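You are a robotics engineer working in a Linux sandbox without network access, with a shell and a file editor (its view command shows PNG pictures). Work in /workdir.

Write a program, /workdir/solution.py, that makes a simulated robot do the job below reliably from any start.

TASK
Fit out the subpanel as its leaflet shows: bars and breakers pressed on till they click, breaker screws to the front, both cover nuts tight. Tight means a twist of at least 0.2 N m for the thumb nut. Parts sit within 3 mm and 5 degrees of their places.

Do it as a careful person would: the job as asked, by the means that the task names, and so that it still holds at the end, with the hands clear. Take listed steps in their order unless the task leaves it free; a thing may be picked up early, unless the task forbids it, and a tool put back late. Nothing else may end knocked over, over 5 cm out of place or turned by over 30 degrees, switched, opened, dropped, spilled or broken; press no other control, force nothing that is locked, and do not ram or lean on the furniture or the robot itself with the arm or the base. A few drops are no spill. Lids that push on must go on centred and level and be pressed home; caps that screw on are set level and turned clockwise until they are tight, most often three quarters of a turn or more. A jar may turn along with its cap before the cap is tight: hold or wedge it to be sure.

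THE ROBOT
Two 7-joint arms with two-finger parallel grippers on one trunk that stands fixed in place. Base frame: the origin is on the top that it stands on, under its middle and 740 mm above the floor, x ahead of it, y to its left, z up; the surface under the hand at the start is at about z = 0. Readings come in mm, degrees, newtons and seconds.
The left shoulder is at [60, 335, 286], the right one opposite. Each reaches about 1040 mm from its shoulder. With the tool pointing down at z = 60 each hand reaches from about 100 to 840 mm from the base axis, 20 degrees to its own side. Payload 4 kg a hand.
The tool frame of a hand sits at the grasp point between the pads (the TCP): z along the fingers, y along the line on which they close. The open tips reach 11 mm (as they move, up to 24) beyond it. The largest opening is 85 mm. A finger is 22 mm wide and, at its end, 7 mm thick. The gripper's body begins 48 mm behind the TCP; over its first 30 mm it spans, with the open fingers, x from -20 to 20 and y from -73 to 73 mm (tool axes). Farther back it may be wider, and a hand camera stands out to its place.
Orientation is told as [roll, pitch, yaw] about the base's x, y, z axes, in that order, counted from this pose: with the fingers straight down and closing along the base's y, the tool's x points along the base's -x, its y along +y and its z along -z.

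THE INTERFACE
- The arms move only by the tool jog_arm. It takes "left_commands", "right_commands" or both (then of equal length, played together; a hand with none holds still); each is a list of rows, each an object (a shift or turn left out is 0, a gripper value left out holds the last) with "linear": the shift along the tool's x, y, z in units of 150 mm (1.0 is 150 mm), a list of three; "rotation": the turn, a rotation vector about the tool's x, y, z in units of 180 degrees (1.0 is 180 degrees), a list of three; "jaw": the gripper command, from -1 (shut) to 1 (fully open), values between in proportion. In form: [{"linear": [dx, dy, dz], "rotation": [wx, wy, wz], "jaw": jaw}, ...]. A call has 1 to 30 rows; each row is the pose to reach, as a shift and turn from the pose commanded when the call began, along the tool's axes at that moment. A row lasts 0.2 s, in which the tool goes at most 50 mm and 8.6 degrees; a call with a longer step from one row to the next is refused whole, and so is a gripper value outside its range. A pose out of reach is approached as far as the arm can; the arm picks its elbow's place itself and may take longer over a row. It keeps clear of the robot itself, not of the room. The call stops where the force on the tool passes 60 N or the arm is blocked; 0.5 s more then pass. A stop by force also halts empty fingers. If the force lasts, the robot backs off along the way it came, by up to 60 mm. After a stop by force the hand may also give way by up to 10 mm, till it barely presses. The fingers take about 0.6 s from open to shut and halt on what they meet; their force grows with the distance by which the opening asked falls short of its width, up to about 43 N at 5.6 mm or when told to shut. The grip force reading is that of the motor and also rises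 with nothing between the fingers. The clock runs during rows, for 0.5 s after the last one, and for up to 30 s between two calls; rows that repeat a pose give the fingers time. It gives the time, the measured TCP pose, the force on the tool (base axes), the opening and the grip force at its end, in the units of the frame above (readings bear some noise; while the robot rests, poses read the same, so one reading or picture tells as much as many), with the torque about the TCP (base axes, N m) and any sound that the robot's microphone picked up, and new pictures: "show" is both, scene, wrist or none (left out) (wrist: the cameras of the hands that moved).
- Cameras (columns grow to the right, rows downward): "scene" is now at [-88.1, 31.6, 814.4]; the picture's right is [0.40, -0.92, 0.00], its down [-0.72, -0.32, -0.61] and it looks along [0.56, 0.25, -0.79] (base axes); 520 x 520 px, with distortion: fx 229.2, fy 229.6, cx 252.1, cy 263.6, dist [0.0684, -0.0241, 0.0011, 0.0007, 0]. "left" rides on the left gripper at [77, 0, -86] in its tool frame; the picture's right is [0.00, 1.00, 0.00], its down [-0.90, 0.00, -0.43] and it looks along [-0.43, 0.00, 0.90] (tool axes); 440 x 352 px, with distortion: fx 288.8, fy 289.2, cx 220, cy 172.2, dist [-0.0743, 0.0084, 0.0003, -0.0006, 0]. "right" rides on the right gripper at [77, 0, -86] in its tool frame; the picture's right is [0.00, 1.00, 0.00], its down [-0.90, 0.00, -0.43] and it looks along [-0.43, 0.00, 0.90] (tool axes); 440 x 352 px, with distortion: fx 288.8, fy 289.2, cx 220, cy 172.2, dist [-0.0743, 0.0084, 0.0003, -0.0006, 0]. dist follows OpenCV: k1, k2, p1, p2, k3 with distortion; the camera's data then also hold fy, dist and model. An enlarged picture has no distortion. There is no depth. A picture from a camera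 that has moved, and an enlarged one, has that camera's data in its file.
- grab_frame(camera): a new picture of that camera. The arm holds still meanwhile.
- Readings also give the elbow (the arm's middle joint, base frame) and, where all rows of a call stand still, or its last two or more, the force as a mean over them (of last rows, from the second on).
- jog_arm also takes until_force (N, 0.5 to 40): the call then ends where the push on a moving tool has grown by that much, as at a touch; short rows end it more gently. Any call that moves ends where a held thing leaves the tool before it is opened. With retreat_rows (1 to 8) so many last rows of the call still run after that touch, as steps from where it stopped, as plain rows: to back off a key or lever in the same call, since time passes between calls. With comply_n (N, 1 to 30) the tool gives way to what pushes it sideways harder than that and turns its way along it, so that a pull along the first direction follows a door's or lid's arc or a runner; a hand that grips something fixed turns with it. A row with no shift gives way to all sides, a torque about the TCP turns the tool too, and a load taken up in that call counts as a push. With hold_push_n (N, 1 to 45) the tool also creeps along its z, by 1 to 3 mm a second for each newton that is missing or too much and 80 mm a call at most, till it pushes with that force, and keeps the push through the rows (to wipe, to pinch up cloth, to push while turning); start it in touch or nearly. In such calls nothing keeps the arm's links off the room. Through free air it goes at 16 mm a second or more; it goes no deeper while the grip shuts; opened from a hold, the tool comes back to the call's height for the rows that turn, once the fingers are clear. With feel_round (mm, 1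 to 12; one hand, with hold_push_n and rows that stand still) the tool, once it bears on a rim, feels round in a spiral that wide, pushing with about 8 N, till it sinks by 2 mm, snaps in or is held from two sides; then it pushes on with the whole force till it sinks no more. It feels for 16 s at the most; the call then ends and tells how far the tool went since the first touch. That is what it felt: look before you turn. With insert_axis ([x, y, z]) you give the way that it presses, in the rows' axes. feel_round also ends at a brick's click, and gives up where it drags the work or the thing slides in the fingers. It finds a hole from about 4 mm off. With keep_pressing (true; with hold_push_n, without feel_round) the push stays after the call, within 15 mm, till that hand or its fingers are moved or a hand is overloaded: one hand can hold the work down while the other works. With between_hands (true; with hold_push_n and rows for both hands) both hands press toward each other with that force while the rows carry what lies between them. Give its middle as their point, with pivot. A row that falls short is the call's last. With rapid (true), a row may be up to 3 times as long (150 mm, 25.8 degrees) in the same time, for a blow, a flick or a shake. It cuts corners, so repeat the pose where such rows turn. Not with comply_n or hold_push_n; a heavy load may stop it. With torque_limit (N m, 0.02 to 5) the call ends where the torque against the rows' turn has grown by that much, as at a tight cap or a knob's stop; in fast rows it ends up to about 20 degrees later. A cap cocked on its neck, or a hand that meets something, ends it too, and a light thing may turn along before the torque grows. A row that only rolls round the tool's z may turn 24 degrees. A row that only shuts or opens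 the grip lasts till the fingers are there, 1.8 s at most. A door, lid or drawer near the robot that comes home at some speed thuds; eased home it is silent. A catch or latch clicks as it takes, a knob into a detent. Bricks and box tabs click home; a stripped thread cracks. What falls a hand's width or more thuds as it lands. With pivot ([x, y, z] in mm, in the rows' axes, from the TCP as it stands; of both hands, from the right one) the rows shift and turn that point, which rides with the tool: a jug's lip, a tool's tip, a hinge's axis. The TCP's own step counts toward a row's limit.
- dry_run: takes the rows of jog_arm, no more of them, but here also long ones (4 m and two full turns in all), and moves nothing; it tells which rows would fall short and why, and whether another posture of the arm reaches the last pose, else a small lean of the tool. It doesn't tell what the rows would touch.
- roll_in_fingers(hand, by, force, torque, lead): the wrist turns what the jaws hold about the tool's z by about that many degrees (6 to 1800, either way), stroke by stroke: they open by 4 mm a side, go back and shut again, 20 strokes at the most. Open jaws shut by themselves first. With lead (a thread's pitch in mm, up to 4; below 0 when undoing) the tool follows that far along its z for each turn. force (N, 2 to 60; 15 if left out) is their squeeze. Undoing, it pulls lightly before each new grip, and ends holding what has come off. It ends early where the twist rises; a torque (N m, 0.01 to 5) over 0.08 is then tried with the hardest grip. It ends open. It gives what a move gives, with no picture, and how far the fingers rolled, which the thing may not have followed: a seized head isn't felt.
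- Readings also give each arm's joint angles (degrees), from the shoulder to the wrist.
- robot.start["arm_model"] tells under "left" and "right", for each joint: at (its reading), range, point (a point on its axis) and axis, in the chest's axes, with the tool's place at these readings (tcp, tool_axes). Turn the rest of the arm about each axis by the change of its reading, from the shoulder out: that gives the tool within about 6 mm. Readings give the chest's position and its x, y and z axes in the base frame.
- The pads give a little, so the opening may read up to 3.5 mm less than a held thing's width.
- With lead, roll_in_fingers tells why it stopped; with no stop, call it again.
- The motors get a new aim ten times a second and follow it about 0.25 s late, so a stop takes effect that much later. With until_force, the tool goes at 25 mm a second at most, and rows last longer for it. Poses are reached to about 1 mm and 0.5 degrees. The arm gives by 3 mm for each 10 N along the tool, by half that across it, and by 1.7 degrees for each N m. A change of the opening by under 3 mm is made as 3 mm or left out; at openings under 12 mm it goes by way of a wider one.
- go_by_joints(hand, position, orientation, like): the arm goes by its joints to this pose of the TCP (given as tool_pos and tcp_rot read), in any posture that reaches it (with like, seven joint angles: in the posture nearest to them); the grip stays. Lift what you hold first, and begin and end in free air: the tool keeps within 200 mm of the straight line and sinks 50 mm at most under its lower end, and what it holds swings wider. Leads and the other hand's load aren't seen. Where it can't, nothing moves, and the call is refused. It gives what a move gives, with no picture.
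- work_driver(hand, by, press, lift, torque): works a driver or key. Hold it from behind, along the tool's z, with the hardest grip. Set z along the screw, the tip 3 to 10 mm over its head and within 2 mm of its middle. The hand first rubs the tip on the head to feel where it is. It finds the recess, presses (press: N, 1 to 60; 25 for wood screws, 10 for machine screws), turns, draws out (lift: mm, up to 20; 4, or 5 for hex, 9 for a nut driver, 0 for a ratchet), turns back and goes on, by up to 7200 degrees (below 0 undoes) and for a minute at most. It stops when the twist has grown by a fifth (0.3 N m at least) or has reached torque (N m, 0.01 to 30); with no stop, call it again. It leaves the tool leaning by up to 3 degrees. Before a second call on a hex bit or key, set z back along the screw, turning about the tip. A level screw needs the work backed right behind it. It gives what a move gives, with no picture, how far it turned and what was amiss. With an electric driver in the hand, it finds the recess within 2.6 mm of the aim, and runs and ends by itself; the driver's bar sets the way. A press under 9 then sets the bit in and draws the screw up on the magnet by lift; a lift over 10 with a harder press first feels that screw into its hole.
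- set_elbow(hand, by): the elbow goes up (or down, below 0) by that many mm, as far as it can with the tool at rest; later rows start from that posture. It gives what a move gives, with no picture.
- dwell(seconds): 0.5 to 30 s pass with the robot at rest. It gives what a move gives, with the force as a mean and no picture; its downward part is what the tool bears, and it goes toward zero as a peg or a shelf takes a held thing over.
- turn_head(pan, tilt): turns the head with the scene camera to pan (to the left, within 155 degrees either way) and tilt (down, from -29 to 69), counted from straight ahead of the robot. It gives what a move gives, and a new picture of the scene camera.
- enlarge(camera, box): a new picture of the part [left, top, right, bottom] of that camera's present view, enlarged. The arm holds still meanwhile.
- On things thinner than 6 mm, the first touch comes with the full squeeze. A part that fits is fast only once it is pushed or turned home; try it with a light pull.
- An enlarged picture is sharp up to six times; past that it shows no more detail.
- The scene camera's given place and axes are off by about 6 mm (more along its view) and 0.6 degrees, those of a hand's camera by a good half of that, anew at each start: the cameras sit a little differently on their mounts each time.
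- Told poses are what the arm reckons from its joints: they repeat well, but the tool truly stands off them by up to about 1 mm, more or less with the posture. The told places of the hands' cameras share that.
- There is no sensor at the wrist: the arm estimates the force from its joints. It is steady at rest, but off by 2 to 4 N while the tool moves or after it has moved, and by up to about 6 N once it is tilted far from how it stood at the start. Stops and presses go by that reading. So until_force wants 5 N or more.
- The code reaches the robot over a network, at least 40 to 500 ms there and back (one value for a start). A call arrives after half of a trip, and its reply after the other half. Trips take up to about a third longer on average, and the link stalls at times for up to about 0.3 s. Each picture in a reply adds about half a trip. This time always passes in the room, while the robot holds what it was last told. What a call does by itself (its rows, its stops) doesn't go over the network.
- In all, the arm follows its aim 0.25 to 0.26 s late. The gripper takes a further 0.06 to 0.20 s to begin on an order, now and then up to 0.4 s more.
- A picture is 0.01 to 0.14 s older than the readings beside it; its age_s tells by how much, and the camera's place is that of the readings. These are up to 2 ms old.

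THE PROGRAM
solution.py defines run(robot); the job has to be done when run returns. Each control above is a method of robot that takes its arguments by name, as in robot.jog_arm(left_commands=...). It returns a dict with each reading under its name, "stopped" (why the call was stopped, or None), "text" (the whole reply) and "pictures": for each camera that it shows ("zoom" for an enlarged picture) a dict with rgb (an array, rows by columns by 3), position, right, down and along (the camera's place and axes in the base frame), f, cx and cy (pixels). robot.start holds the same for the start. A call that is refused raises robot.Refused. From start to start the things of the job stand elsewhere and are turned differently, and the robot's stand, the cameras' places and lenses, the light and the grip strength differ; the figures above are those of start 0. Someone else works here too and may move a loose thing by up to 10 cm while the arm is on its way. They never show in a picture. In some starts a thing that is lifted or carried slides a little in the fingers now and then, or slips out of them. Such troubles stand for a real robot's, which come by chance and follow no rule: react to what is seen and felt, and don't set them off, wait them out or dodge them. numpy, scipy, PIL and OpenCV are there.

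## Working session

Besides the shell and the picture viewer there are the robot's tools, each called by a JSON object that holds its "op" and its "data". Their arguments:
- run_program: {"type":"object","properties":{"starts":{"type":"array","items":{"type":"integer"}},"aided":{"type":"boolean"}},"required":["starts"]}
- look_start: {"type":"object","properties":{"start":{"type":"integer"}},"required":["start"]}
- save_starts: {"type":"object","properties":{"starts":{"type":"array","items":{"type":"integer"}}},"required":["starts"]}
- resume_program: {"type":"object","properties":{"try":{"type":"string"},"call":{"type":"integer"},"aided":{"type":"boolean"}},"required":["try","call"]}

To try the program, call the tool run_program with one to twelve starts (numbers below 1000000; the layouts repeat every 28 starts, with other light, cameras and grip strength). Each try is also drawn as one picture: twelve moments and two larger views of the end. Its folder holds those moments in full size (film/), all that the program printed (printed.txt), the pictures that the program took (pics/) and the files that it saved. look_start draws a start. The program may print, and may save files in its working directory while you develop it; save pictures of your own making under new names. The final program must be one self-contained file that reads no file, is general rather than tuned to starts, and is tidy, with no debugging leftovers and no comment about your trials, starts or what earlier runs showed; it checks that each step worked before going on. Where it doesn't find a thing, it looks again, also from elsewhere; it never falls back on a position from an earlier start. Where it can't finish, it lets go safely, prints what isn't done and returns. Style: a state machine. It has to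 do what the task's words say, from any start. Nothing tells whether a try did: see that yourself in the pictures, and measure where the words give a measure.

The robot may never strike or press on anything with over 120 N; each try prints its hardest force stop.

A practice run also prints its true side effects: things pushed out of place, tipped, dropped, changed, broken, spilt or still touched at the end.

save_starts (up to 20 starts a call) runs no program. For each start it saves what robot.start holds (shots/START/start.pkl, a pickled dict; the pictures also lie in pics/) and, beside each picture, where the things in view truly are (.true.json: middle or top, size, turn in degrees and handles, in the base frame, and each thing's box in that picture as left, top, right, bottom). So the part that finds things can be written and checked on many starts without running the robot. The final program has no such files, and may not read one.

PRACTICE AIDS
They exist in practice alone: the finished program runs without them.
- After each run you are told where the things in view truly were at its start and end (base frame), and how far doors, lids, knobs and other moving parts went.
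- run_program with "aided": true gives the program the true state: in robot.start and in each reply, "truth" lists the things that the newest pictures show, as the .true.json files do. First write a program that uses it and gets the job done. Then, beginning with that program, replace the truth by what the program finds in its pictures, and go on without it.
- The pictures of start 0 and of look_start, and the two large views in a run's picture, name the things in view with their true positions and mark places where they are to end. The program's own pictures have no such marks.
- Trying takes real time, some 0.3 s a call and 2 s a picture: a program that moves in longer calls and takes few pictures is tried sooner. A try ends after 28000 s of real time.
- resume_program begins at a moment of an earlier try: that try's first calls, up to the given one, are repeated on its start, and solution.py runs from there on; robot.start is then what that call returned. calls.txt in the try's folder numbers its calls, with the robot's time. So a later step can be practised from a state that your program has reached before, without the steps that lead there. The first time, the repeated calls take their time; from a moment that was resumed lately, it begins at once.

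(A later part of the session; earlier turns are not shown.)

```bash
cd /workdir; cat dev/p1.py dev/p2.py
```

```text
from collections import Counter, namedtuple
from functools import lru_cache
from itertools import chain, product
from types import SimpleNamespace

import cv2
import numpy as np
from scipy.optimize import least_squares
from scipy.spatial.transform import Rotation


# ---------------------------------------------------------------- poses (4 x 4, mm)

def pose(at=(0, 0, 0), turn=(0, 0, 0)):
    """Pose from a place and a rotation vector in degrees, or a rotation matrix."""
    T = np.eye(4)
    turn = np.asarray(turn, float)
    T[:3, :3] = turn if turn.ndim == 2 else cv2.Rodrigues(np.radians(turn))[0]
    T[:3, 3] = at
    return T


def flat(x, y, yaw, z=0.0):
    return pose((x, y, z), (0, 0, yaw))


def inv(T):
    return pose(-T[:3, :3].T @ T[:3, 3], T[:3, :3].T)


def apply(T, points):
    return np.asarray(points, float) @ T[:3, :3].T + T[:3, 3]


def turn_of(T):
    return np.degrees(Rotation.from_matrix(T[:3, :3]).as_rotvec())


def yaw_of(T):
    return np.degrees(np.arctan2(T[1, 0], T[0, 0]))


def unit(v):
    return v / (np.linalg.norm(v, axis=-1, keepdims=True) + 1e-12)


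def wrap(angle, period=360.0):
    return (angle + period / 2) % period - period / 2


# ---------------------------------------------------------------- shapes

UNKNOWN = (np.nan,) * 3
TABLE = (120, 120, 125)


class Shape:
    """A rigid thing made of coloured blocks and upright cylinders, with points along their edges."""

    def __init__(self, shading=0.45, matt=1.0):
        """shading: how much darker its sides look; matt: how far its lightness can be trusted beside its hue."""
        self.shading, self.weights = shading, np.array([matt, 1, 1], np.float32)
        self.low, self.high = np.zeros((0, 3)), np.zeros((0, 3))
        self.colour, self.round = np.zeros((0, 3)), np.zeros(0, bool)
        self.points, self.along = np.zeros((0, 3)), np.zeros((0, 3))

    def _solid(self, low, high, colour, is_round):
        self.low, self.high = np.vstack([self.low, low]), np.vstack([self.high, high])
        self.colour, self.round = np.vstack([self.colour, colour]), np.append(self.round, is_round)

    def _edge(self, points, along):
        self.points = np.vstack([self.points, points])
        self.along = np.vstack([self.along, np.broadcast_to(along, points.shape)])

    def block(self, xs, ys, zs, colour, step=2.5, edges='all'):
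        """edges: 'all', 'top' or None, for those that are tracked."""
        span = np.array([sorted(xs), sorted(ys), sorted(zs)], float)
        self._solid(span[:, 0], span[:, 1], colour, False)
        for axis in {'all': (0, 1, 2), 'top': (0, 1), None: ()}[edges]:
            count = int(round((span[axis, 1] - span[axis, 0]) / step))
            a, b = [k for k in range(3) if k != axis]
            for i, j in ((0, 1), (1, 1), (0, 0), (1, 0))[:2 if edges == 'top' else 4]:
                points = np.zeros((count, 3))
                points[:, axis] = np.interp(np.arange(count) + 0.5, (0, max(count, 1)), span[axis])
                points[:, a], points[:, b] = span[a, i], span[b, j]
                self._edge(points, np.eye(3)[axis])

    def label(self, xs, ys, z, colour, step=2.5):
        self.block(xs, ys, (z - 0.02, z), colour, step, 'top')

    def disc(self, x, y, radius, zs, colour, count=16):
        self._solid((x - radius, y - radius, zs[0]), (x + radius, y + radius, zs[1]), colour, True)
        a = np.arange(count) * 2 * np.pi / max(count, 1)
        self._edge(np.c_[x + radius * np.cos(a), y + radius * np.sin(a), 0 * a + zs[1]],
                   np.c_[-np.sin(a), np.cos(a), 0 * a])

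    def corners(self, margin=0):
        return np.array(list(product(*zip(self.low.min(0) - margin, self.high.max(0) + margin))))

    def cast(self, origin, rays):
        """Distance, colour and surface normal where rays from one origin first meet the shape."""
        rays = np.where(np.abs(rays) < 1e-9, 1e-9, rays)
        a, b = (self.low - origin) / rays[:, None], (self.high - origin) / rays[:, None]
        enter, leave = np.minimum(a, b), np.maximum(a, b)
        if self.round.any():
            off = origin[:2] - (self.low + self.high)[self.round, :2] / 2
            radius = (self.high - self.low)[self.round, 0] / 2
            square = (rays[:, :2] ** 2).sum(1)[:, None]
            mid = -(rays[:, :2] @ off.T) / square
            half = mid ** 2 - ((off ** 2).sum(1) - radius ** 2) / square
            half = np.where(half > 0, np.sqrt(np.abs(half)), -1.0)
            enter[:, self.round, :2] = (mid - half)[..., None]
            leave[:, self.round, :2] = (mid + half)[..., None]
        near = enter.max(2)
        near[(near > leave.min(2)) | (near < 0)] = np.inf
        rows, first = np.arange(len(rays)), near.argmin(1)
        normal = -np.eye(3)[enter[rows, first].argmax(1)] * np.sign(rays)
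        return near[rows, first], self.colour[first], normal


def cast(things, origin, rays):
    """Distance and expected colour along rays into a scene of (shape, pose) pairs on the table."""
    distance = np.where(rays[:, 2] < -1e-3, -origin[2] / np.minimum(rays[:, 2], -1e-3), 1e4)
    colour = np.tile(np.array(TABLE, float), (len(rays), 1))
    for shape, T in things:
        start, local = apply(inv(T), origin), rays @ T[:3, :3]
        a, b = ((corner - start) / (local + 1e-12) for corner in (shape.low.min(0), shape.high.max(0)))
        near = np.flatnonzero(np.minimum(a, b).max(1) <= np.maximum(a, b).min(1) + 1e-6)
        if len(near):
            d, c, n = shape.cast(start, local[near])
            hit = d < distance[near]
            distance[near[hit]] = d[hit]
            colour[near[hit]] = c[hit] * (1 - shape.shading * np.clip(1 - n[hit] @ T[2, :3], 0, 1))[:, None]
    return distance, colour


# ---------------------------------------------------------------- pictures

class View:
    """A picture without distortion, and the pose of the camera that took it."""

    def __init__(self, picture, mount, hand, grey=None):
        self.hand = hand
        self.focal, self.centre = picture['f'], np.array([picture['cx'], picture['cy']]) - 0.5
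        rgb = picture['rgb']
        if picture.get('dist') is not None:
            K = np.array([[self.focal, 0, self.centre[0]], [0, picture['fy'], self.centre[1]], [0, 0, 1]])
            square = K.copy()
            square[1, 1] = self.focal
            rgb = cv2.undistort(rgb, K, np.asarray(picture['dist'], float), None, square)
        self.rgb = rgb.astype(np.float32)
        self.size = np.array(rgb.shape[1::-1])
        u, _, vt = np.linalg.svd(np.array([picture['right'], picture['down'], picture['along']]).T)
        self.told = pose(picture['position'], u @ vt)
        self.set_mount(mount)
        self.grey = np.median(self.rgb[:rgb.shape[0] * 2 // 3:4, ::4].reshape(-1, 3), 0) if grey is None else grey

    def set_mount(self, mount):
        self.pose = self.told @ mount
        self.origin = self.pose[:3, 3]

    def project(self, points):
        local = (np.asarray(points, float) - self.origin) @ self.pose[:3, :3]
        return self.centre + self.focal * local[..., :2] / np.maximum(local[..., 2:], 1e-3)

    def rays(self, pixels):
        xy = (np.asarray(pixels, float) - self.centre) / self.focal
        return unit(np.concatenate([xy, np.ones_like(xy[..., :1])], -1) @ self.pose[:3, :3].T)

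    def on_level(self, pixels, z):
        rays = self.rays(pixels)
        return self.origin + rays * (z - self.origin[2]) / rays[..., 2:]

    def shows(self, pixels, margin=2):
        return ((pixels > margin) & (pixels < self.size - 1 - margin)).all(-1)

    def sample(self, pixels):
        grid = pixels.reshape(len(pixels), -1, 2).astype(np.float32)
        colours = cv2.remap(self.rgb, grid, None, cv2.INTER_LINEAR, borderMode=cv2.BORDER_REPLICATE)
        return colours.reshape(pixels.shape[:-1] + (3,))

    def laid_flat(self, grid, cell):
        """The picture's features at a grid of points, blank where the hand hides them."""
        pixels = self.project(grid)
        blur = 0.4 * cell * self.focal / max(self.origin[2] - grid[0, 0, 2], 50)
        image = features(cv2.GaussianBlur(self.rgb, (0, 0), blur), self.grey)
        for shape, T in self.hand:
            for low, high in zip(shape.low, shape.high):
                outline = self.project(apply(T, list(product(*zip(low, high))))).clip(-3000, 3000)
                cv2.fillConvexPoly(image, cv2.convexHull(outline.astype(np.int32)), (0, 0, 0))
        return cv2.remap(image, pixels.astype(np.float32), None, cv2.INTER_LINEAR)


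class Edges:
    """The edge points of a shape that a view should show, each with the step in colour expected across it."""

    def __init__(self, view, shape, T, others):
        points = apply(T, shape.points)
        pixels = view.project(points)
        index = np.flatnonzero(view.shows(pixels, 4))
        points, pixels = points[index], pixels[index]
        along = view.project(points + 0.1 * shape.along[index] @ T[:3, :3].T) - pixels
        across = unit(along)[:, ::-1] * (1, -1)
        distance = np.linalg.norm(points - view.origin, axis=1)
        scale = view.focal / np.maximum((points - view.origin) @ view.pose[:3, 2], 1.0)
        aside = across * np.maximum(0.6 * scale, 1.2)[:, None]
        d, c = cast([(shape, T)] + others, view.origin, view.rays(np.vstack([pixels, pixels - aside, pixels + aside])))
        d, (_, before, after) = d[:len(index)], c.reshape(3, -1, 3)
        step = np.nan_to_num(after - before)
        step -= (1 - shape.weights[0]) * step.mean(1, keepdims=True)
        keep = (d > distance - 0.5) & (np.linalg.norm(step, axis=1) > 14)
        keep &= np.linalg.norm(along, axis=1) > 0.025 * scale
        self.view, self.index = view, index[keep]
        self.points = shape.points[self.index]
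        self.across, self.scale, self.step = across[keep], scale[keep], unit(step[keep])

    def find(self, T, reach):
        """Looks for each edge within reach (mm) of where the pose puts it."""
        pixels = self.view.project(apply(T, self.points))
        half = int(np.clip(reach * np.median(self.scale), 2, 40)) + 2
        offsets = np.arange(-half, half + 1)
        line = pixels[:, None] + offsets[:, None] * self.across[:, None]
        along = (self.across[:, ::-1] * (1, -1) * np.clip(0.3 * self.scale, 0.5, 1.5)[:, None])[:, None]
        profile = sum(self.view.sample(line + k * along) for k in (-2, -1, 0, 1, 2)) / 5
        profile = (profile * self.step[:, None]).sum(2)
        slope = cv2.GaussianBlur(np.gradient(profile, axis=1), (5, 1), 0.9)
        peak = (slope[:, 1:-1] >= slope[:, :-2]) & (slope[:, 1:-1] > slope[:, 2:]) & self.view.shows(line[:, 1:-1], 1)
        near = np.exp(-0.5 * (offsets[1:-1] / half) ** 2 * 2.5)
        rows, best = np.arange(len(pixels)), (np.sqrt(np.abs(slope[:, 1:-1])) * (slope[:, 1:-1] > 0) * peak * near).argmax(1) + 1
        a, b, c = slope[rows, best - 1], slope[rows, best], slope[rows, best + 1]
        shift = offsets[best] + np.clip(0.5 * (a - c) / np.minimum(a - 2 * b + c, -1e-6), -1, 1)
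        self.found = pixels + shift[:, None] * self.across
        self.weight = np.clip((b - 1.5) / 8, 0, 1) * peak[rows, best - 1]

    def misses(self, T, points=None):
        """How far (mm) each edge was found from where the pose puts it."""
        pixels = self.view.project(apply(T, self.points if points is None else points))
        return ((pixels - self.found) * self.across).sum(1) / self.scale


# ---------------------------------------------------------------- the kit
# Frames of the box and of the parts in it: x toward slot 1, y to the front, z up from the foot.

BLACK, WHITE, BRASS, RAIL = (78, 78, 84), (225, 225, 228), (190, 165, 95), (90, 92, 92)
CAPS = {'main': (95, 97, 97), 'red': (205, 70, 72), 'yellow': (215, 200, 75), 'white': (215, 215, 218),
        'blue': (65, 120, 205), 'blank': (165, 172, 188)}
SLOTS = ['main', 'main', 'red', 'red', 'yellow', 'yellow', 'white', 'blue', 'white',
         'yellow', 'blue', 'blue', 'yellow', 'blank']
PITCH = 19.05
RIM = 56.0


def slot_x(index):
    return (6.5 - index) * PITCH


def box_shape():
    s, wall = Shape(), (170, 182, 195)
    s.block((-165, 165), (-90, 90), (0, 4.4), (140, 150, 162), edges=None)
    s.block((-165, 165), (-90, -87.4), (0, RIM), wall, 6)
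    s.block((-165, 165), (87.4, 90), (0, 28), wall, 6, 'top')
    for xs in ((-165, -123.2), (-96.8, -13.2), (13.2, 96.8), (123.2, 165)):
        s.block(xs, (87.4, 90), (28, RIM), wall, 3)
    for side in (-1, 1):
        s.block((side * 165, side * 162.4), (-90, 90), (0, RIM), wall, 6)
        s.disc(side * 147, 45, 4.5, (0, RIM), (190, 198, 210), 0)
        s.disc(side * 147, 45, 2.0, (0, 69.4), (235, 238, 245), 10)
        s.label((side * 36.9, side * 93.1), (45.9, 60.1), 4.45, WHITE, 3)
        for x in (23, 107):
            s.disc(side * x, 53, 7.0, (0, 22), (105, 107, 108), 16)
            s.disc(side * x, 53, 1.75, (0, 31), (125, 127, 128), 0)
    s.block((-137.9, 137.9), (-64.4, 20.5), (0, 14.4), RAIL, edges=None)
    s.block((-137.9, 137.9), (16.25, 20.5), (0, 21.7), RAIL, edges=None)
    s.block((-137.9, 137.9), (-64.4, -60.25), (0, 21.7), RAIL, edges=None)
    s.label((-133.6, 133.6), (-30.15, 0.15), 14.5, WHITE, 4)
    s.label((-134.2, 134.2), (-54.1, -32), 14.5, (215, 145, 100), 4)
    for index, name in enumerate(SLOTS):
        x = slot_x(index)
        if name != 'white':
            s.label((x - 8.45, x + 8.45), (-15.7, -1.2), 14.55, (62, 64, 72) if name == 'main' else CAPS[name], 4)
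        s.block((x - 0.85, x + 0.85), (-51.7, -34.3), (14.5, 24), (215, 145, 100), edges=None)
    return s


def breaker_shape(name, poles):
    s, extra = Shape(), PITCH / 2 * (poles - 1)
    s.block((-9.1 - extra, 9.1 + extra), (-37.45, 37.45), (0, 40.1), BLACK)
    s.block((-9.1 - extra, 9.1 + extra), (-21.95, 21.95), (40.1, 58), CAPS[name], 2)
    s.label((-7.85 - extra, 7.85 + extra), (6.4, 19.6), 58.05, WHITE, 2)
    for x in set() if name == 'blank' else {-extra, extra}:
        s.label((x - 5, x + 5), (-19.05, 1), 58.05, BLACK, 2)
        s.block((x - 3.7, x + 3.7), (-8.8, -2.2), (58, 66.6), BLACK, 2)
        s.disc(x, 30.1, 4.1, (40.1, 40.6), BRASS, 12)
    if poles == 2:
        s.block((-extra, extra), (-8, -3), (62, 66), BLACK, edges=None)
    return s


def grommet_shape():
    s, rubber = Shape(0.55), (82, 82, 89)
    s.block((-12.5, 12.5), (-2.05, 2.05), (0, 27), rubber, 1.3)
    for side in (-1, 1):
        s.block((-15.95, 15.95), (side * 2.05, side * 6.45), (0, 27), rubber, 1.3)
    return s


def bar_shape(base, metal, matt):
    s = Shape(0.5, matt)
    s.block((-55.1, 55.1), (-7.6, 7.6), (0, 13.1), base, 2)
    s.block((-47.9, 47.9), (-4.4, 4.4), (13.1, 22.1), metal, 1.5, 'top')
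    for k in range(8):
        s.disc((k - 3.5) * 12, 0, 3.3, (22.1, 22.5), (186, 187, 194), 10)
    return s


def nut_shape():
    s = Shape(0.04, 0.15)
    s.disc(0, 0, 12.4, (0, 0.3), BRASS, 40)
    s.disc(0, 0, 12.0, (0, 16), BRASS, 40)
    s.disc(0, 0, 3.0, (0, 16.05), (40, 30, 15), 20)
    return s


def cover_shape():
    s, paint = Shape(), (170, 180, 192)
    s.block((-166, 166), (1.8, 91), (0, 2.3), paint, 4, 'top')
    s.block((-166, 166), (-91, -45.8), (0, 2.3), paint, 4, 'top')
    for side in (-1, 1):
        s.block((side * 166, side * 135.4), (-45.8, 1.8), (0, 2.3), paint, 4, 'top')
        s.disc(side * 147, 45, 3.9, (0, 2.35), (90, 90, 95), 12)
    s.label((-132.6, 132.6), (-84.1, -51.7), 2.35, WHITE, 4)
    s.label((30.2, 113.9), (42.4, 68.2), 2.35, (220, 180, 50), 3)
    s.disc(0, 28, 7, (0, 14), RAIL, 0)
    s.disc(0, 28, 10.75, (14, 23.5), RAIL, 24)
    return s


SHAPES = {
    'box': box_shape(), 'grommet': grommet_shape(), 'nut': nut_shape(), 'cover': cover_shape(),
    'neutral bar': bar_shape((188, 189, 192), (190, 191, 200), 1.0), 'ground bar': bar_shape((70, 130, 88), BRASS, 0.4),
    **{name: breaker_shape(name, 2 if name in ('main', 'red') else 1) for name in CAPS}}
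PERIOD = {'grommet': 180, 'neutral bar': 180, 'ground bar': 180, 'nut': 1}
FAMILY = {kind: 'breaker' if kind in CAPS else kind.split()[-1] for kind in SHAPES}
SIBLINGS = [('yellow', 'white', 'blue', 'blank'), ('main', 'red'), ('neutral bar', 'ground bar')]


def leaflet():
    """The parts in the leaflet's order, each with its seat in the box."""
    steps = [('grommet', flat(x, 88.7, 0, 28)) for x in (110, 0, -110)]
    steps += [('neutral bar', flat(65, 53, 0, 22)), ('ground bar', flat(-65, 53, 0, 22))]
    steps += [(SLOTS[int(index)], flat(slot_x(index), -22, 0, 14.4)) for index in (0.5, 2.5, *range(4, 14))]
    return steps + [('cover', flat(0, 0, 0, RIM))] + [('nut', flat(x, 45, 0, RIM + 2.3)) for x in (147, -147)]


def resting_poses(kind, fallen):
    """The ways a part can lie on the table: upright, and on its sides if it may have fallen."""
    sides = {'breaker': [(0, 90, 0), (0, -90, 0), (90, 0, 0), (-90, 0, 0)], 'grommet': [(90, 0, 0), (0, 90, 0)],
             'bar': [(90, 0, 0)], 'nut': [(90, 0, 0)], 'cover': []}[FAMILY[kind]]
    turns = [pose(turn=turn) for turn in [(0, 0, 0)] + sides * fallen]
    spans = [apply(turn, SHAPES[kind].corners()) for turn in turns]
    return [pose((*-span.mean(0)[:2], -span[:, 2].min())) @ turn for turn, span in zip(turns, spans)]


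class Part:
    """A loose part, where it was last seen, and the grasps on it that have failed."""

    def __init__(self, kind, T):
        self.kind, self.shape, self.pose, self.failed = kind, SHAPES[kind], T, []

    @property
    def slack(self):
        """How freely a fit may move it: one that stands or lies flat on the table stays so."""
        low = apply(self.pose, self.shape.corners())[:, 2].min()
        return ON_TABLE if abs(low) < 2.5 and np.abs(self.pose[2, :3]).max() > 0.998 else FREE

    @property
    def middle(self):
        return apply(self.pose, self.shape.corners().mean(0))
```

```bash
cd /workdir; cat dev/p3.py dev/p4.py
```

```text
# ---------------------------------------------------------------- finding and measuring

ON_TABLE = (20, 20, 0.6, 0.3, 0.3, 20)
FREE = (10, 10, 10, 4, 4, 4)
TABLE_LOW, TABLE_HIGH = (110, 50), (1090, 490)  # the left arm's part of the table
TABLE_X = np.arange(TABLE_LOW[0], TABLE_HIGH[0] + 40, 2.0)
Sighting = namedtuple('Sighting', 'kind pose score in_sight')


def fit(shape, T, views, others, slack, reaches=(4, 2.5, 1.5, 0.8, 0.6), frame=None):
    """Moves a pose till the shape's edges lie on those in the views.

    slack tells how far it may plausibly shift (mm) and turn (degrees) along the axes of frame.
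    Returns the pose and the share of the expected edges that were found there.
    """
    frame = pose(T[:3, 3]) if frame is None else frame
    inner, stiffness, x = inv(frame) @ T, 1 / np.square(np.asarray(slack, float)), np.zeros(6)

    def moved(x):
        return frame @ pose(x[:3], x[3:]) @ inner

    edges, built = [], None
    for reach in reaches:
        if built is None or np.abs(x - built).max() > 1.0:
            edges, built = [Edges(view, shape, moved(x), others + view.hand) for view in views], x
            edges = [e for e in edges if len(e.points) > 3]
            if sum(len(e.points) for e in edges) < 12:
                return T, 0.0
        for e in edges:
            e.find(moved(x), reach)
        miss, *nudged = (np.concatenate([e.misses(moved(x + d)) for e in edges])
                         for d in np.vstack([np.zeros(6), 0.01 * np.eye(6)]))
        slope, step = (np.array(nudged) - miss).T / 0.01, np.zeros(6)
        pixel = np.concatenate([1 / e.scale for e in edges])
        found = np.concatenate([e.weight for e in edges])
        for width in (1.0, 0.6, 0.4, 0.3, 0.3):
            width = np.maximum(reach * width, 0.5 * pixel)
            weight = found / (1 + ((miss + slope @ step) / width) ** 2) ** 2 / np.maximum(0.4, pixel) ** 2
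            normal = slope.T @ (slope * weight[:, None]) + np.diag(stiffness)
            step = -np.linalg.solve(normal, slope.T @ (weight * miss) + stiffness * x)
        x = x + step
    return moved(x), float(np.mean((found > 0) & (np.abs(miss + slope @ step) < np.maximum(0.45, 0.8 * pixel))))


def features(rgb, grey):
    """Lightness and two colour differences, on a log scale, against the table's grey."""
    r, g, b = np.moveaxis(np.log((rgb + 12.0) / (np.asarray(grey) + 12.0)), -1, 0)
    return np.stack([(r + g + b) / 3, 0.7 * (r - b), 0.9 * (g - (r + b) / 2)], -1).astype(np.float32)


def likeness(seen, wanted):
    """Correlation of two lists of features, blind to overall brightness."""
    seen, wanted = (f - (f[:, 0].mean(), 0, 0) for f in (seen, wanted))
    return float((seen * wanted).sum() / np.sqrt(((seen ** 2).sum() + 0.003 * len(seen)) * (wanted ** 2).sum() + 1e-9))


def appearance(view, shape, T, others):
    """How well the picture's colours match the shape at a pose, and the share of it that is in sight."""
    corners = view.project(apply(T, shape.corners()))
    low, high = corners.min(0), corners.max(0)
    pad = 0.08 * (high - low).min() + 2
    gap = np.sqrt((high - low + 2 * pad).prod() / 2500)
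    pixels = np.stack(np.meshgrid(*(np.arange(a - pad, b + pad, gap) for a, b in zip(low, high))), -1)
    rays = view.rays(pixels.reshape(-1, 2))
    alone, _, _ = shape.cast(apply(inv(T), view.origin), rays @ T[:3, :3])
    distance, colour = cast([(shape, T)] + others + view.hand, view.origin, rays)
    own = np.isfinite(alone).reshape(pixels.shape[:2])
    width = 2 * int(max(1, round(pad / gap))) + 1
    near = cv2.dilate(own.astype(np.uint8), np.ones((width, width), np.uint8)).ravel() > 0
    clear = view.shows(pixels).ravel() & np.isfinite(colour[:, 0]) & ~(np.isfinite(alone) & (distance < alone - 0.5))
    if (own.ravel() & clear).sum() < 30:
        return 0.0, 0.0
    seen = features(view.sample(pixels).reshape(-1, 3)[near & clear], view.grey)
    wanted = features(colour[near & clear], TABLE)
    return likeness(seen * shape.weights, wanted * shape.weights), float(clear[own.ravel()].mean())


def measure(view, kind, T, others, slack, **options):
    """Fits a part near a pose, and scores how well its edges and colours match there."""
    T, support = fit(SHAPES[kind], T, [view], others, slack, **options)
    match, in_sight = appearance(view, SHAPES[kind], T, others)
    return Sighting(kind, T, float(np.sqrt(support * max(match, 0))), in_sight)


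def identify(view, kind, T, others, slack=ON_TABLE):
    """Measures a part, and tells it from its siblings and from itself turned end for end."""
    seen = measure(view, kind, T, others, slack)
    kinds = next((group for group in SIBLINGS if kind in group), (kind,))
    _, best, turn = max((appearance(view, SHAPES[k], seen.pose @ flat(0, 0, turn), others)[0], k, turn)
                        for k in kinds for turn in range(0, 360, 360 if kind in PERIOD else 180))
    return seen if (best, turn) == (kind, 0) else measure(view, best, seen.pose @ flat(0, 0, turn), others, slack)


class Pattern:
    """What a kind of thing, resting in one way, looks like in a picture laid flat at the level of its top."""

    def __init__(self, kind, rest=np.eye(4)):
        self.kind, self.shape, self.rest = kind, SHAPES[kind], rest
        corners = apply(rest, self.shape.corners())
        self.height, self.radius = corners[:, 2].max(), np.linalg.norm(corners[:, :2], axis=1).max()
        self.cell = float(np.clip(self.radius / 28, 1.5, 4.0))
        self.level = self.height
        heights = self.draw(np.array([0, 0, 1e4]), 0, self.radius)[1]
        self.level = float(np.median(heights[heights > 0.1]))
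        self.yaws = np.arange(0, PERIOD.get(kind, 360), np.clip(400 / self.radius, 3, 15))
        self.tops = {}

    def draw(self, eye, yaw, radius):
        line = np.arange(-int(radius / self.cell) - 2, int(radius / self.cell) + 3) * self.cell
        x, y = np.meshgrid(line, line)
        rays = unit(np.c_[x.ravel(), y.ravel(), np.full(x.size, self.level)] - eye)
        distance, colour = cast([(self.shape, flat(0, 0, yaw) @ self.rest)], eye, rays)
        return colour.reshape(x.shape + (3,)), (eye[2] + distance * rays[:, 2]).reshape(x.shape)

    def template(self, yaw, eye=None):
        """Features and mask: of the top alone, or of all that an eye (placed against the thing) sees."""
        if eye is None and yaw in self.tops:
            return self.tops[yaw]
        lean = 0 if eye is None else self.level * np.hypot(*eye[:2]) / eye[2]
        colour, heights = self.draw(np.array([0, 0, 1e4]) if eye is None else eye, yaw, self.radius + lean)
        own = heights > (max(0.1, self.level - 11) if eye is None else 0.1)
        mask = cv2.dilate(own.astype(np.uint8), np.ones((5, 5), np.uint8)).astype(np.float32)
        wanted = features(cv2.GaussianBlur(colour, (3, 3), 0.6), TABLE) * self.shape.weights
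        wanted[..., 0] -= wanted[..., 0][mask > 0].mean()
        wanted *= mask[..., None]
        result = wanted / np.sqrt((wanted ** 2).sum() + 1e-9), mask
        if eye is None:
            self.tops[yaw] = result
        return result

    def scores(self, view, low, high, yaws, eye=None):
        """The best correlation and its yaw for each place between two corners."""
        templates = [self.template(yaw, eye) for yaw in yaws]
        half = len(templates[0][1]) // 2
        x, y = np.meshgrid(*(a + self.cell * np.arange(-half, int((b - a) / self.cell) + half + 1)
                             for a, b in zip(low, high)))
        seen = view.laid_flat(np.dstack([x, y, np.full(x.shape, self.level)]), self.cell) * self.shape.weights
        light, power = np.ascontiguousarray(seen[..., 0]), (seen ** 2).sum(2)
        stack = []
        for wanted, mask in templates:
            count = mask.sum()
            spread = (cv2.matchTemplate(power, mask, cv2.TM_CCORR)
                      - cv2.matchTemplate(light, mask, cv2.TM_CCORR) ** 2 / count)
            stack.append(cv2.matchTemplate(seen, wanted, cv2.TM_CCORR) / np.sqrt(np.abs(spread) + 0.006 * count))
        inner = (slice(half, -half),) * 2
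        return np.dstack([x, y])[inner], np.max(stack, 0), np.asarray(yaws)[np.argmax(stack, 0)]

    def search(self, view, low, high, most, known=()):
        """Likely poses in a part of the table, each with its score, where no known thing is in the way."""
        footprint = view.on_level(np.array([(0, 0), (1, 0), (0, 1), (1, 1)]) * view.size, self.level)[:, :2]
        if (view.rays(np.array([(0, 0), (1, 0), (0, 1), (1, 1)]) * view.size)[:, 2] < -0.1).all():
            low, high = np.maximum(low, footprint.min(0)), np.minimum(high, footprint.max(0))
        if (np.subtract(high, low) < 2).any():
            return []
        places, score, yaws = self.scores(view, low, high, self.yaws)
        likely = score > 0.35
        tops = np.c_[places[likely], np.full(likely.sum(), self.level)] - view.origin
        score[likely] *= cast(known, view.origin, unit(tops))[0] > np.linalg.norm(tops, axis=1) + 0.6 * self.level
        found, small = [], self.radius < 25
        while len(found) < most + 4 * small and score.max() > 0.35:
            best = np.unravel_index(score.argmax(), score.shape)
            place, yaw = places[best], yaws[best]
            score[np.linalg.norm(places - place, axis=2) < max(20, 0.5 * self.radius)] = 0
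            turns, reach = (self.yaws, 24) if small else (yaw + np.array([-5.0, 0, 5, 175, 180, 185]), 15)
            near, close, turned = self.scores(view, place - reach, place + reach, turns, view.origin - (*place, 0))
            best = np.unravel_index(close.argmax(), close.shape)
            found.append((close[best], flat(*near[best], turned[best]) @ self.rest))
        return sorted((f for f in found if f[0] > 0.4), key=lambda f: -f[0])[:most]


@lru_cache(None)
def patterns(kind, fallen):
    return [Pattern(kind, rest) for rest in resting_poses(kind, fallen)]


def leaflet_foot(view, things):
    """For each x, how far left the large pale sheets that stand at the right side reach."""
    x, y = np.meshgrid(TABLE_X, np.arange(-40, 130, 2.0))
    grid = np.dstack([x, y, 0 * x])
    light = view.laid_flat(grid, 2)[..., 0]
    rays = unit(grid - view.origin).reshape(-1, 3)
    hidden = (cast(things, view.origin, rays)[1] != TABLE).any(1).reshape(x.shape)
    pale = (light > 0.14) & (cv2.dilate(hidden.astype(np.uint8), np.ones((7, 7), np.uint8)) == 0)
    pale = cv2.morphologyEx(pale.astype(np.uint8), cv2.MORPH_OPEN, np.ones((2, 9), np.uint8))
    sheets = np.zeros(x.shape, np.uint8)
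    for contour in cv2.findContours(pale, cv2.RETR_EXTERNAL, cv2.CHAIN_APPROX_SIMPLE)[0]:
        if cv2.contourArea(cv2.convexHull(contour)) > 700:
            cv2.fillConvexPoly(sheets, cv2.convexHull(contour), 1)
    return np.where(sheets > 0, y, -1e3).max(0)


def calibrate(views, box):
    """The camera's true seat on the hand and the box's pose, from views of the box from several sides."""
    seen = []
    for view in views:
        T, support = fit(SHAPES['box'], box, [view], [], FREE, (9, 6, 4, 2.5, 1.5, 1, 0.7))
        if support > 0.45:
            seen.append((view.told, inv(view.pose) @ T))
    if len(seen) < 3:
        return None
    marks = np.array([(x, y, z) for x in (-100, 100) for y in (-100, 100) for z in (0, 200)], float)

    def misses(x):
        mount, T = pose(x[:3], x[3:6]), box @ pose(x[6:9], x[9:])
        gaps = [(apply(told @ mount @ local, marks) - apply(T, marks)).ravel() / 0.8 for told, local in seen]
        return np.concatenate(gaps + [x[:3] / 4, x[3:6] / 0.5, [T[2, 3] / 0.7], T[2, :2] / 0.003])

    x = least_squares(misses, np.zeros(12), loss='soft_l1').x
    return pose(x[:3], x[3:6]), box @ pose(x[6:9], x[9:])


# ---------------------------------------------------------------- the arm

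FINGERS_DOWN = np.diag([1.0, -1.0, -1.0])
SHOULDER = np.array([60.0, 335.0, 286.0])
FULL_OPENING = 85.0


def stance(spin, lean=(0, 0)):
    """Tool orientation: spun about the vertical from fingers down and camera ahead, then leant (degrees about x, y)."""
    return (pose(turn=(*lean, 0)) @ flat(0, 0, spin))[:3, :3] @ FINGERS_DOWN


def spin_and_lean(T):
    z = T[:3, 2]
    lean = unit(np.array([z[1], -z[0]])) * np.degrees(np.arccos(np.clip(-z[2], -1, 1)))
    return yaw_of(pose(turn=(*lean, 0))[:3, :3].T @ T[:3, :3] @ FINGERS_DOWN), lean


def bearing(T):
    return np.degrees(np.arctan2(T[1, 3] - SHOULDER[1], T[0, 3] - SHOULDER[0]))


def raised(T, by):
    return pose((0, 0, by)) @ T


def tip_of(opening):
    """How far the finger tips reach beyond the TCP."""
    return 24.3 - 0.94 * (57.15 - np.sqrt(57.15 ** 2 - (opening / 2 - 4.9) ** 2))


def finger_shape(opening):
    """What the fingers hide from the hand's camera."""
    s, tip, half = Shape(), tip_of(opening), opening / 2
    for side in (-1, 1):
        s.block((-12.5, 12.5), (side * (half - 1.5), side * (half + 9)), (tip - 40, tip + 1.5), UNKNOWN, edges=None)
        s.block((-10, 10), (side * half, side * (half + 15)), (tip - 40, tip - 5), UNKNOWN, edges=None)
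        s.block((-20, 20), (side * (half - 1.5), side * (half + 35)), (tip - 75, tip - 35), UNKNOWN, edges=None)
    return s


class Trouble(Exception):
    """A step went wrong in a way that a fresh attempt may mend."""


class Arm:
    """The left arm with its gripper and camera."""

    def __init__(self, robot):
        self.robot, self.clicks, self.grey = robot, 0, None
        self.note(robot.dwell(seconds=0.5))
        self.aim = self.tool
        self.lens = robot.grab_frame(camera='left')['pictures']['left']
        self.mount = np.eye(4)
        self.seat = inv(self.tool) @ View(self.lens, self.mount, []).told

    @staticmethod
    def told_pose(reply, hand):
        turn = Rotation.from_euler('xyz', reply[hand + '_tcp_rot'], degrees=True).as_matrix()
        return pose(reply[hand + '_tool_pos'], turn @ np.diag([-1.0, 1.0, -1.0]))

    def note(self, reply):
        self.reply, self.tool = reply, self.told_pose(reply, 'left')
        self.opening, self.force = reply['left_width'], np.array(reply['left_force'], float)
        self.clicks += any(line.startswith('heard') and ('snap' in line or 'click' in line)
                           for line in reply['text'].splitlines())

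    def call(self, name, **arguments):
        """Gives an order; returns why it was stopped, or None."""
        self.note(getattr(self.robot, name)(**arguments))
        if self.reply['stopped']:
            self.aim = self.tool
        return self.reply['stopped']

    def jog(self, poses, opening=None, touch=None):
        """Plays poses as rows; tells whether a touch of so many newtons ended them."""
        for first in range(0, len(poses), 30):
            rows, back = [], inv(self.aim)
            for T in poses[first:first + 30]:
                rows.append({'linear': list((back @ T)[:3, 3] / 150), 'rotation': list(turn_of(back @ T) / 180)})
                if opening is not None:
                    rows[-1]['jaw'] = float(np.clip(2 * opening / FULL_OPENING - 1, -1, 1))
            start, self.aim = self.aim, T
            try:
                stopped = self.call('jog_arm', left_commands=rows, **({'until_force': touch} if touch else {}))
            except self.robot.Refused as refusal:
                self.aim = start
                raise Trouble(f'a move was refused: {refusal}') from refusal
            if stopped and not (touch and 'as was asked' in stopped):
                raise Trouble(stopped)
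            if stopped:
                return True
        return False

    @staticmethod
    def line(start, end, step):
        """Poses along a straight line; the tool spins the way that the wrist allows."""
        (spin0, lean0), (spin1, lean1) = spin_and_lean(start), spin_and_lean(end)
        spin0, spin1 = (bearing(T) + wrap(spin - bearing(T)) for T, spin in ((start, spin0), (end, spin1)))
        turn = abs(spin1 - spin0) + np.linalg.norm(lean1 - lean0)
        count = int(max(np.linalg.norm(end[:3, 3] - start[:3, 3]) / step, turn / 8)) + 1
        return [pose(start[:3, 3] + k * (end - start)[:3, 3], stance(spin0 + k * (spin1 - spin0), lean0 + k * (lean1 - lean0)))
                for k in np.arange(1, count + 1) / count]

    def go(self, *targets, step=45, opening=None, touch=None):
        poses = [T for start, end in zip((self.aim,) + targets, targets) for T in self.line(start, end, step)]
        return self.jog(poses + poses[-1:], opening, touch)

    def shift(self, by, step, touch=None):
        return self.go(pose(by) @ self.aim, step=step, touch=touch)

    def trim(self, target, point=(0, 0, 0), within=0.6):
        """Nudges the arm through free air till the measured tool, at one of its points, is where the target has it."""
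        for _ in range(3):
            miss, turn = apply(target, point) - apply(self.tool, point), turn_of(target @ inv(self.tool))
            if np.linalg.norm(miss[:2]) < within and abs(miss[2]) < 1.2 and np.abs(turn).max() < 0.6:
                return
            pivot, turn = apply(self.aim, point), turn.clip(-2, 2) * (np.abs(turn) > 0.3)
            if self.jog([pose(pivot + 0.8 * miss.clip(-3, 3), 0.8 * turn) @ pose(-pivot) @ self.aim] * 2, touch=8):
                return

    def grip(self, opening):
        self.jog([self.aim] * 2, opening)

    def look(self, points=None):
        """A picture from the hand, enlarged round some points if they are given."""
        size = np.array(self.lens['rgb'].shape[1::-1])
        low, high = 0 * size, size
        if points is not None:
            local = apply(inv(self.tool @ self.seat @ self.mount), points)
            xy = local[:, :2] / np.maximum(local[:, 2:], 20)
            xy = xy * (1 + self.lens['dist'][0] * np.minimum((xy ** 2).sum(1, keepdims=True), 1))
            pixels = xy * self.lens['f'] + (self.lens['cx'], self.lens['cy'])
            low, high = pixels.min(0).clip(0, size), pixels.max(0).clip(0, size)
        span = (size * np.clip(((high - low) / size).max(), 0.18, 1.0)).astype(int)
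        corner = ((low + high - span) / 2).clip(0, size - span).astype(int)
        picture = self.robot.enlarge(camera='left', box=[int(v) for v in (*corner, *(corner + span))])['pictures']['zoom']
        view = View(picture, self.mount, [(finger_shape(self.opening), self.tool)], None if points is None else self.grey)
        self.grey = view.grey
        return view

    def gazing(self, point, distance, spin, tilt):
        """The tool's pose from which the camera looks at a point."""
        turn = stance(spin) @ pose(turn=(0, tilt, 0))[:3, :3]
        return pose(point - turn @ apply(self.seat, (0, 0, distance)), turn)

    def park_right_arm(self):
        """Lifts the other hand and takes it out of the way."""
        for to in (None, (380, -330)):
            T = self.told_pose(self.reply, 'right')
            way = T[:3, :3].T @ (np.array([*(to or T[:2, 3]), 420]) - T[:3, 3])
            count = int(np.linalg.norm(way) / 40) + 1
            self.call('jog_arm', right_commands=[{'linear': list(way * (k + 1) / count / 150)} for k in range(count)])

    def unwind(self):
        """Rolls the wrist to the middle of its range."""
        angle = -self.reply['left_joint angles'][6]
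        count = int(abs(angle) / 16) + 1
        self.jog([self.aim @ flat(0, 0, angle * (k + 1) / count) for k in range(count)])
```

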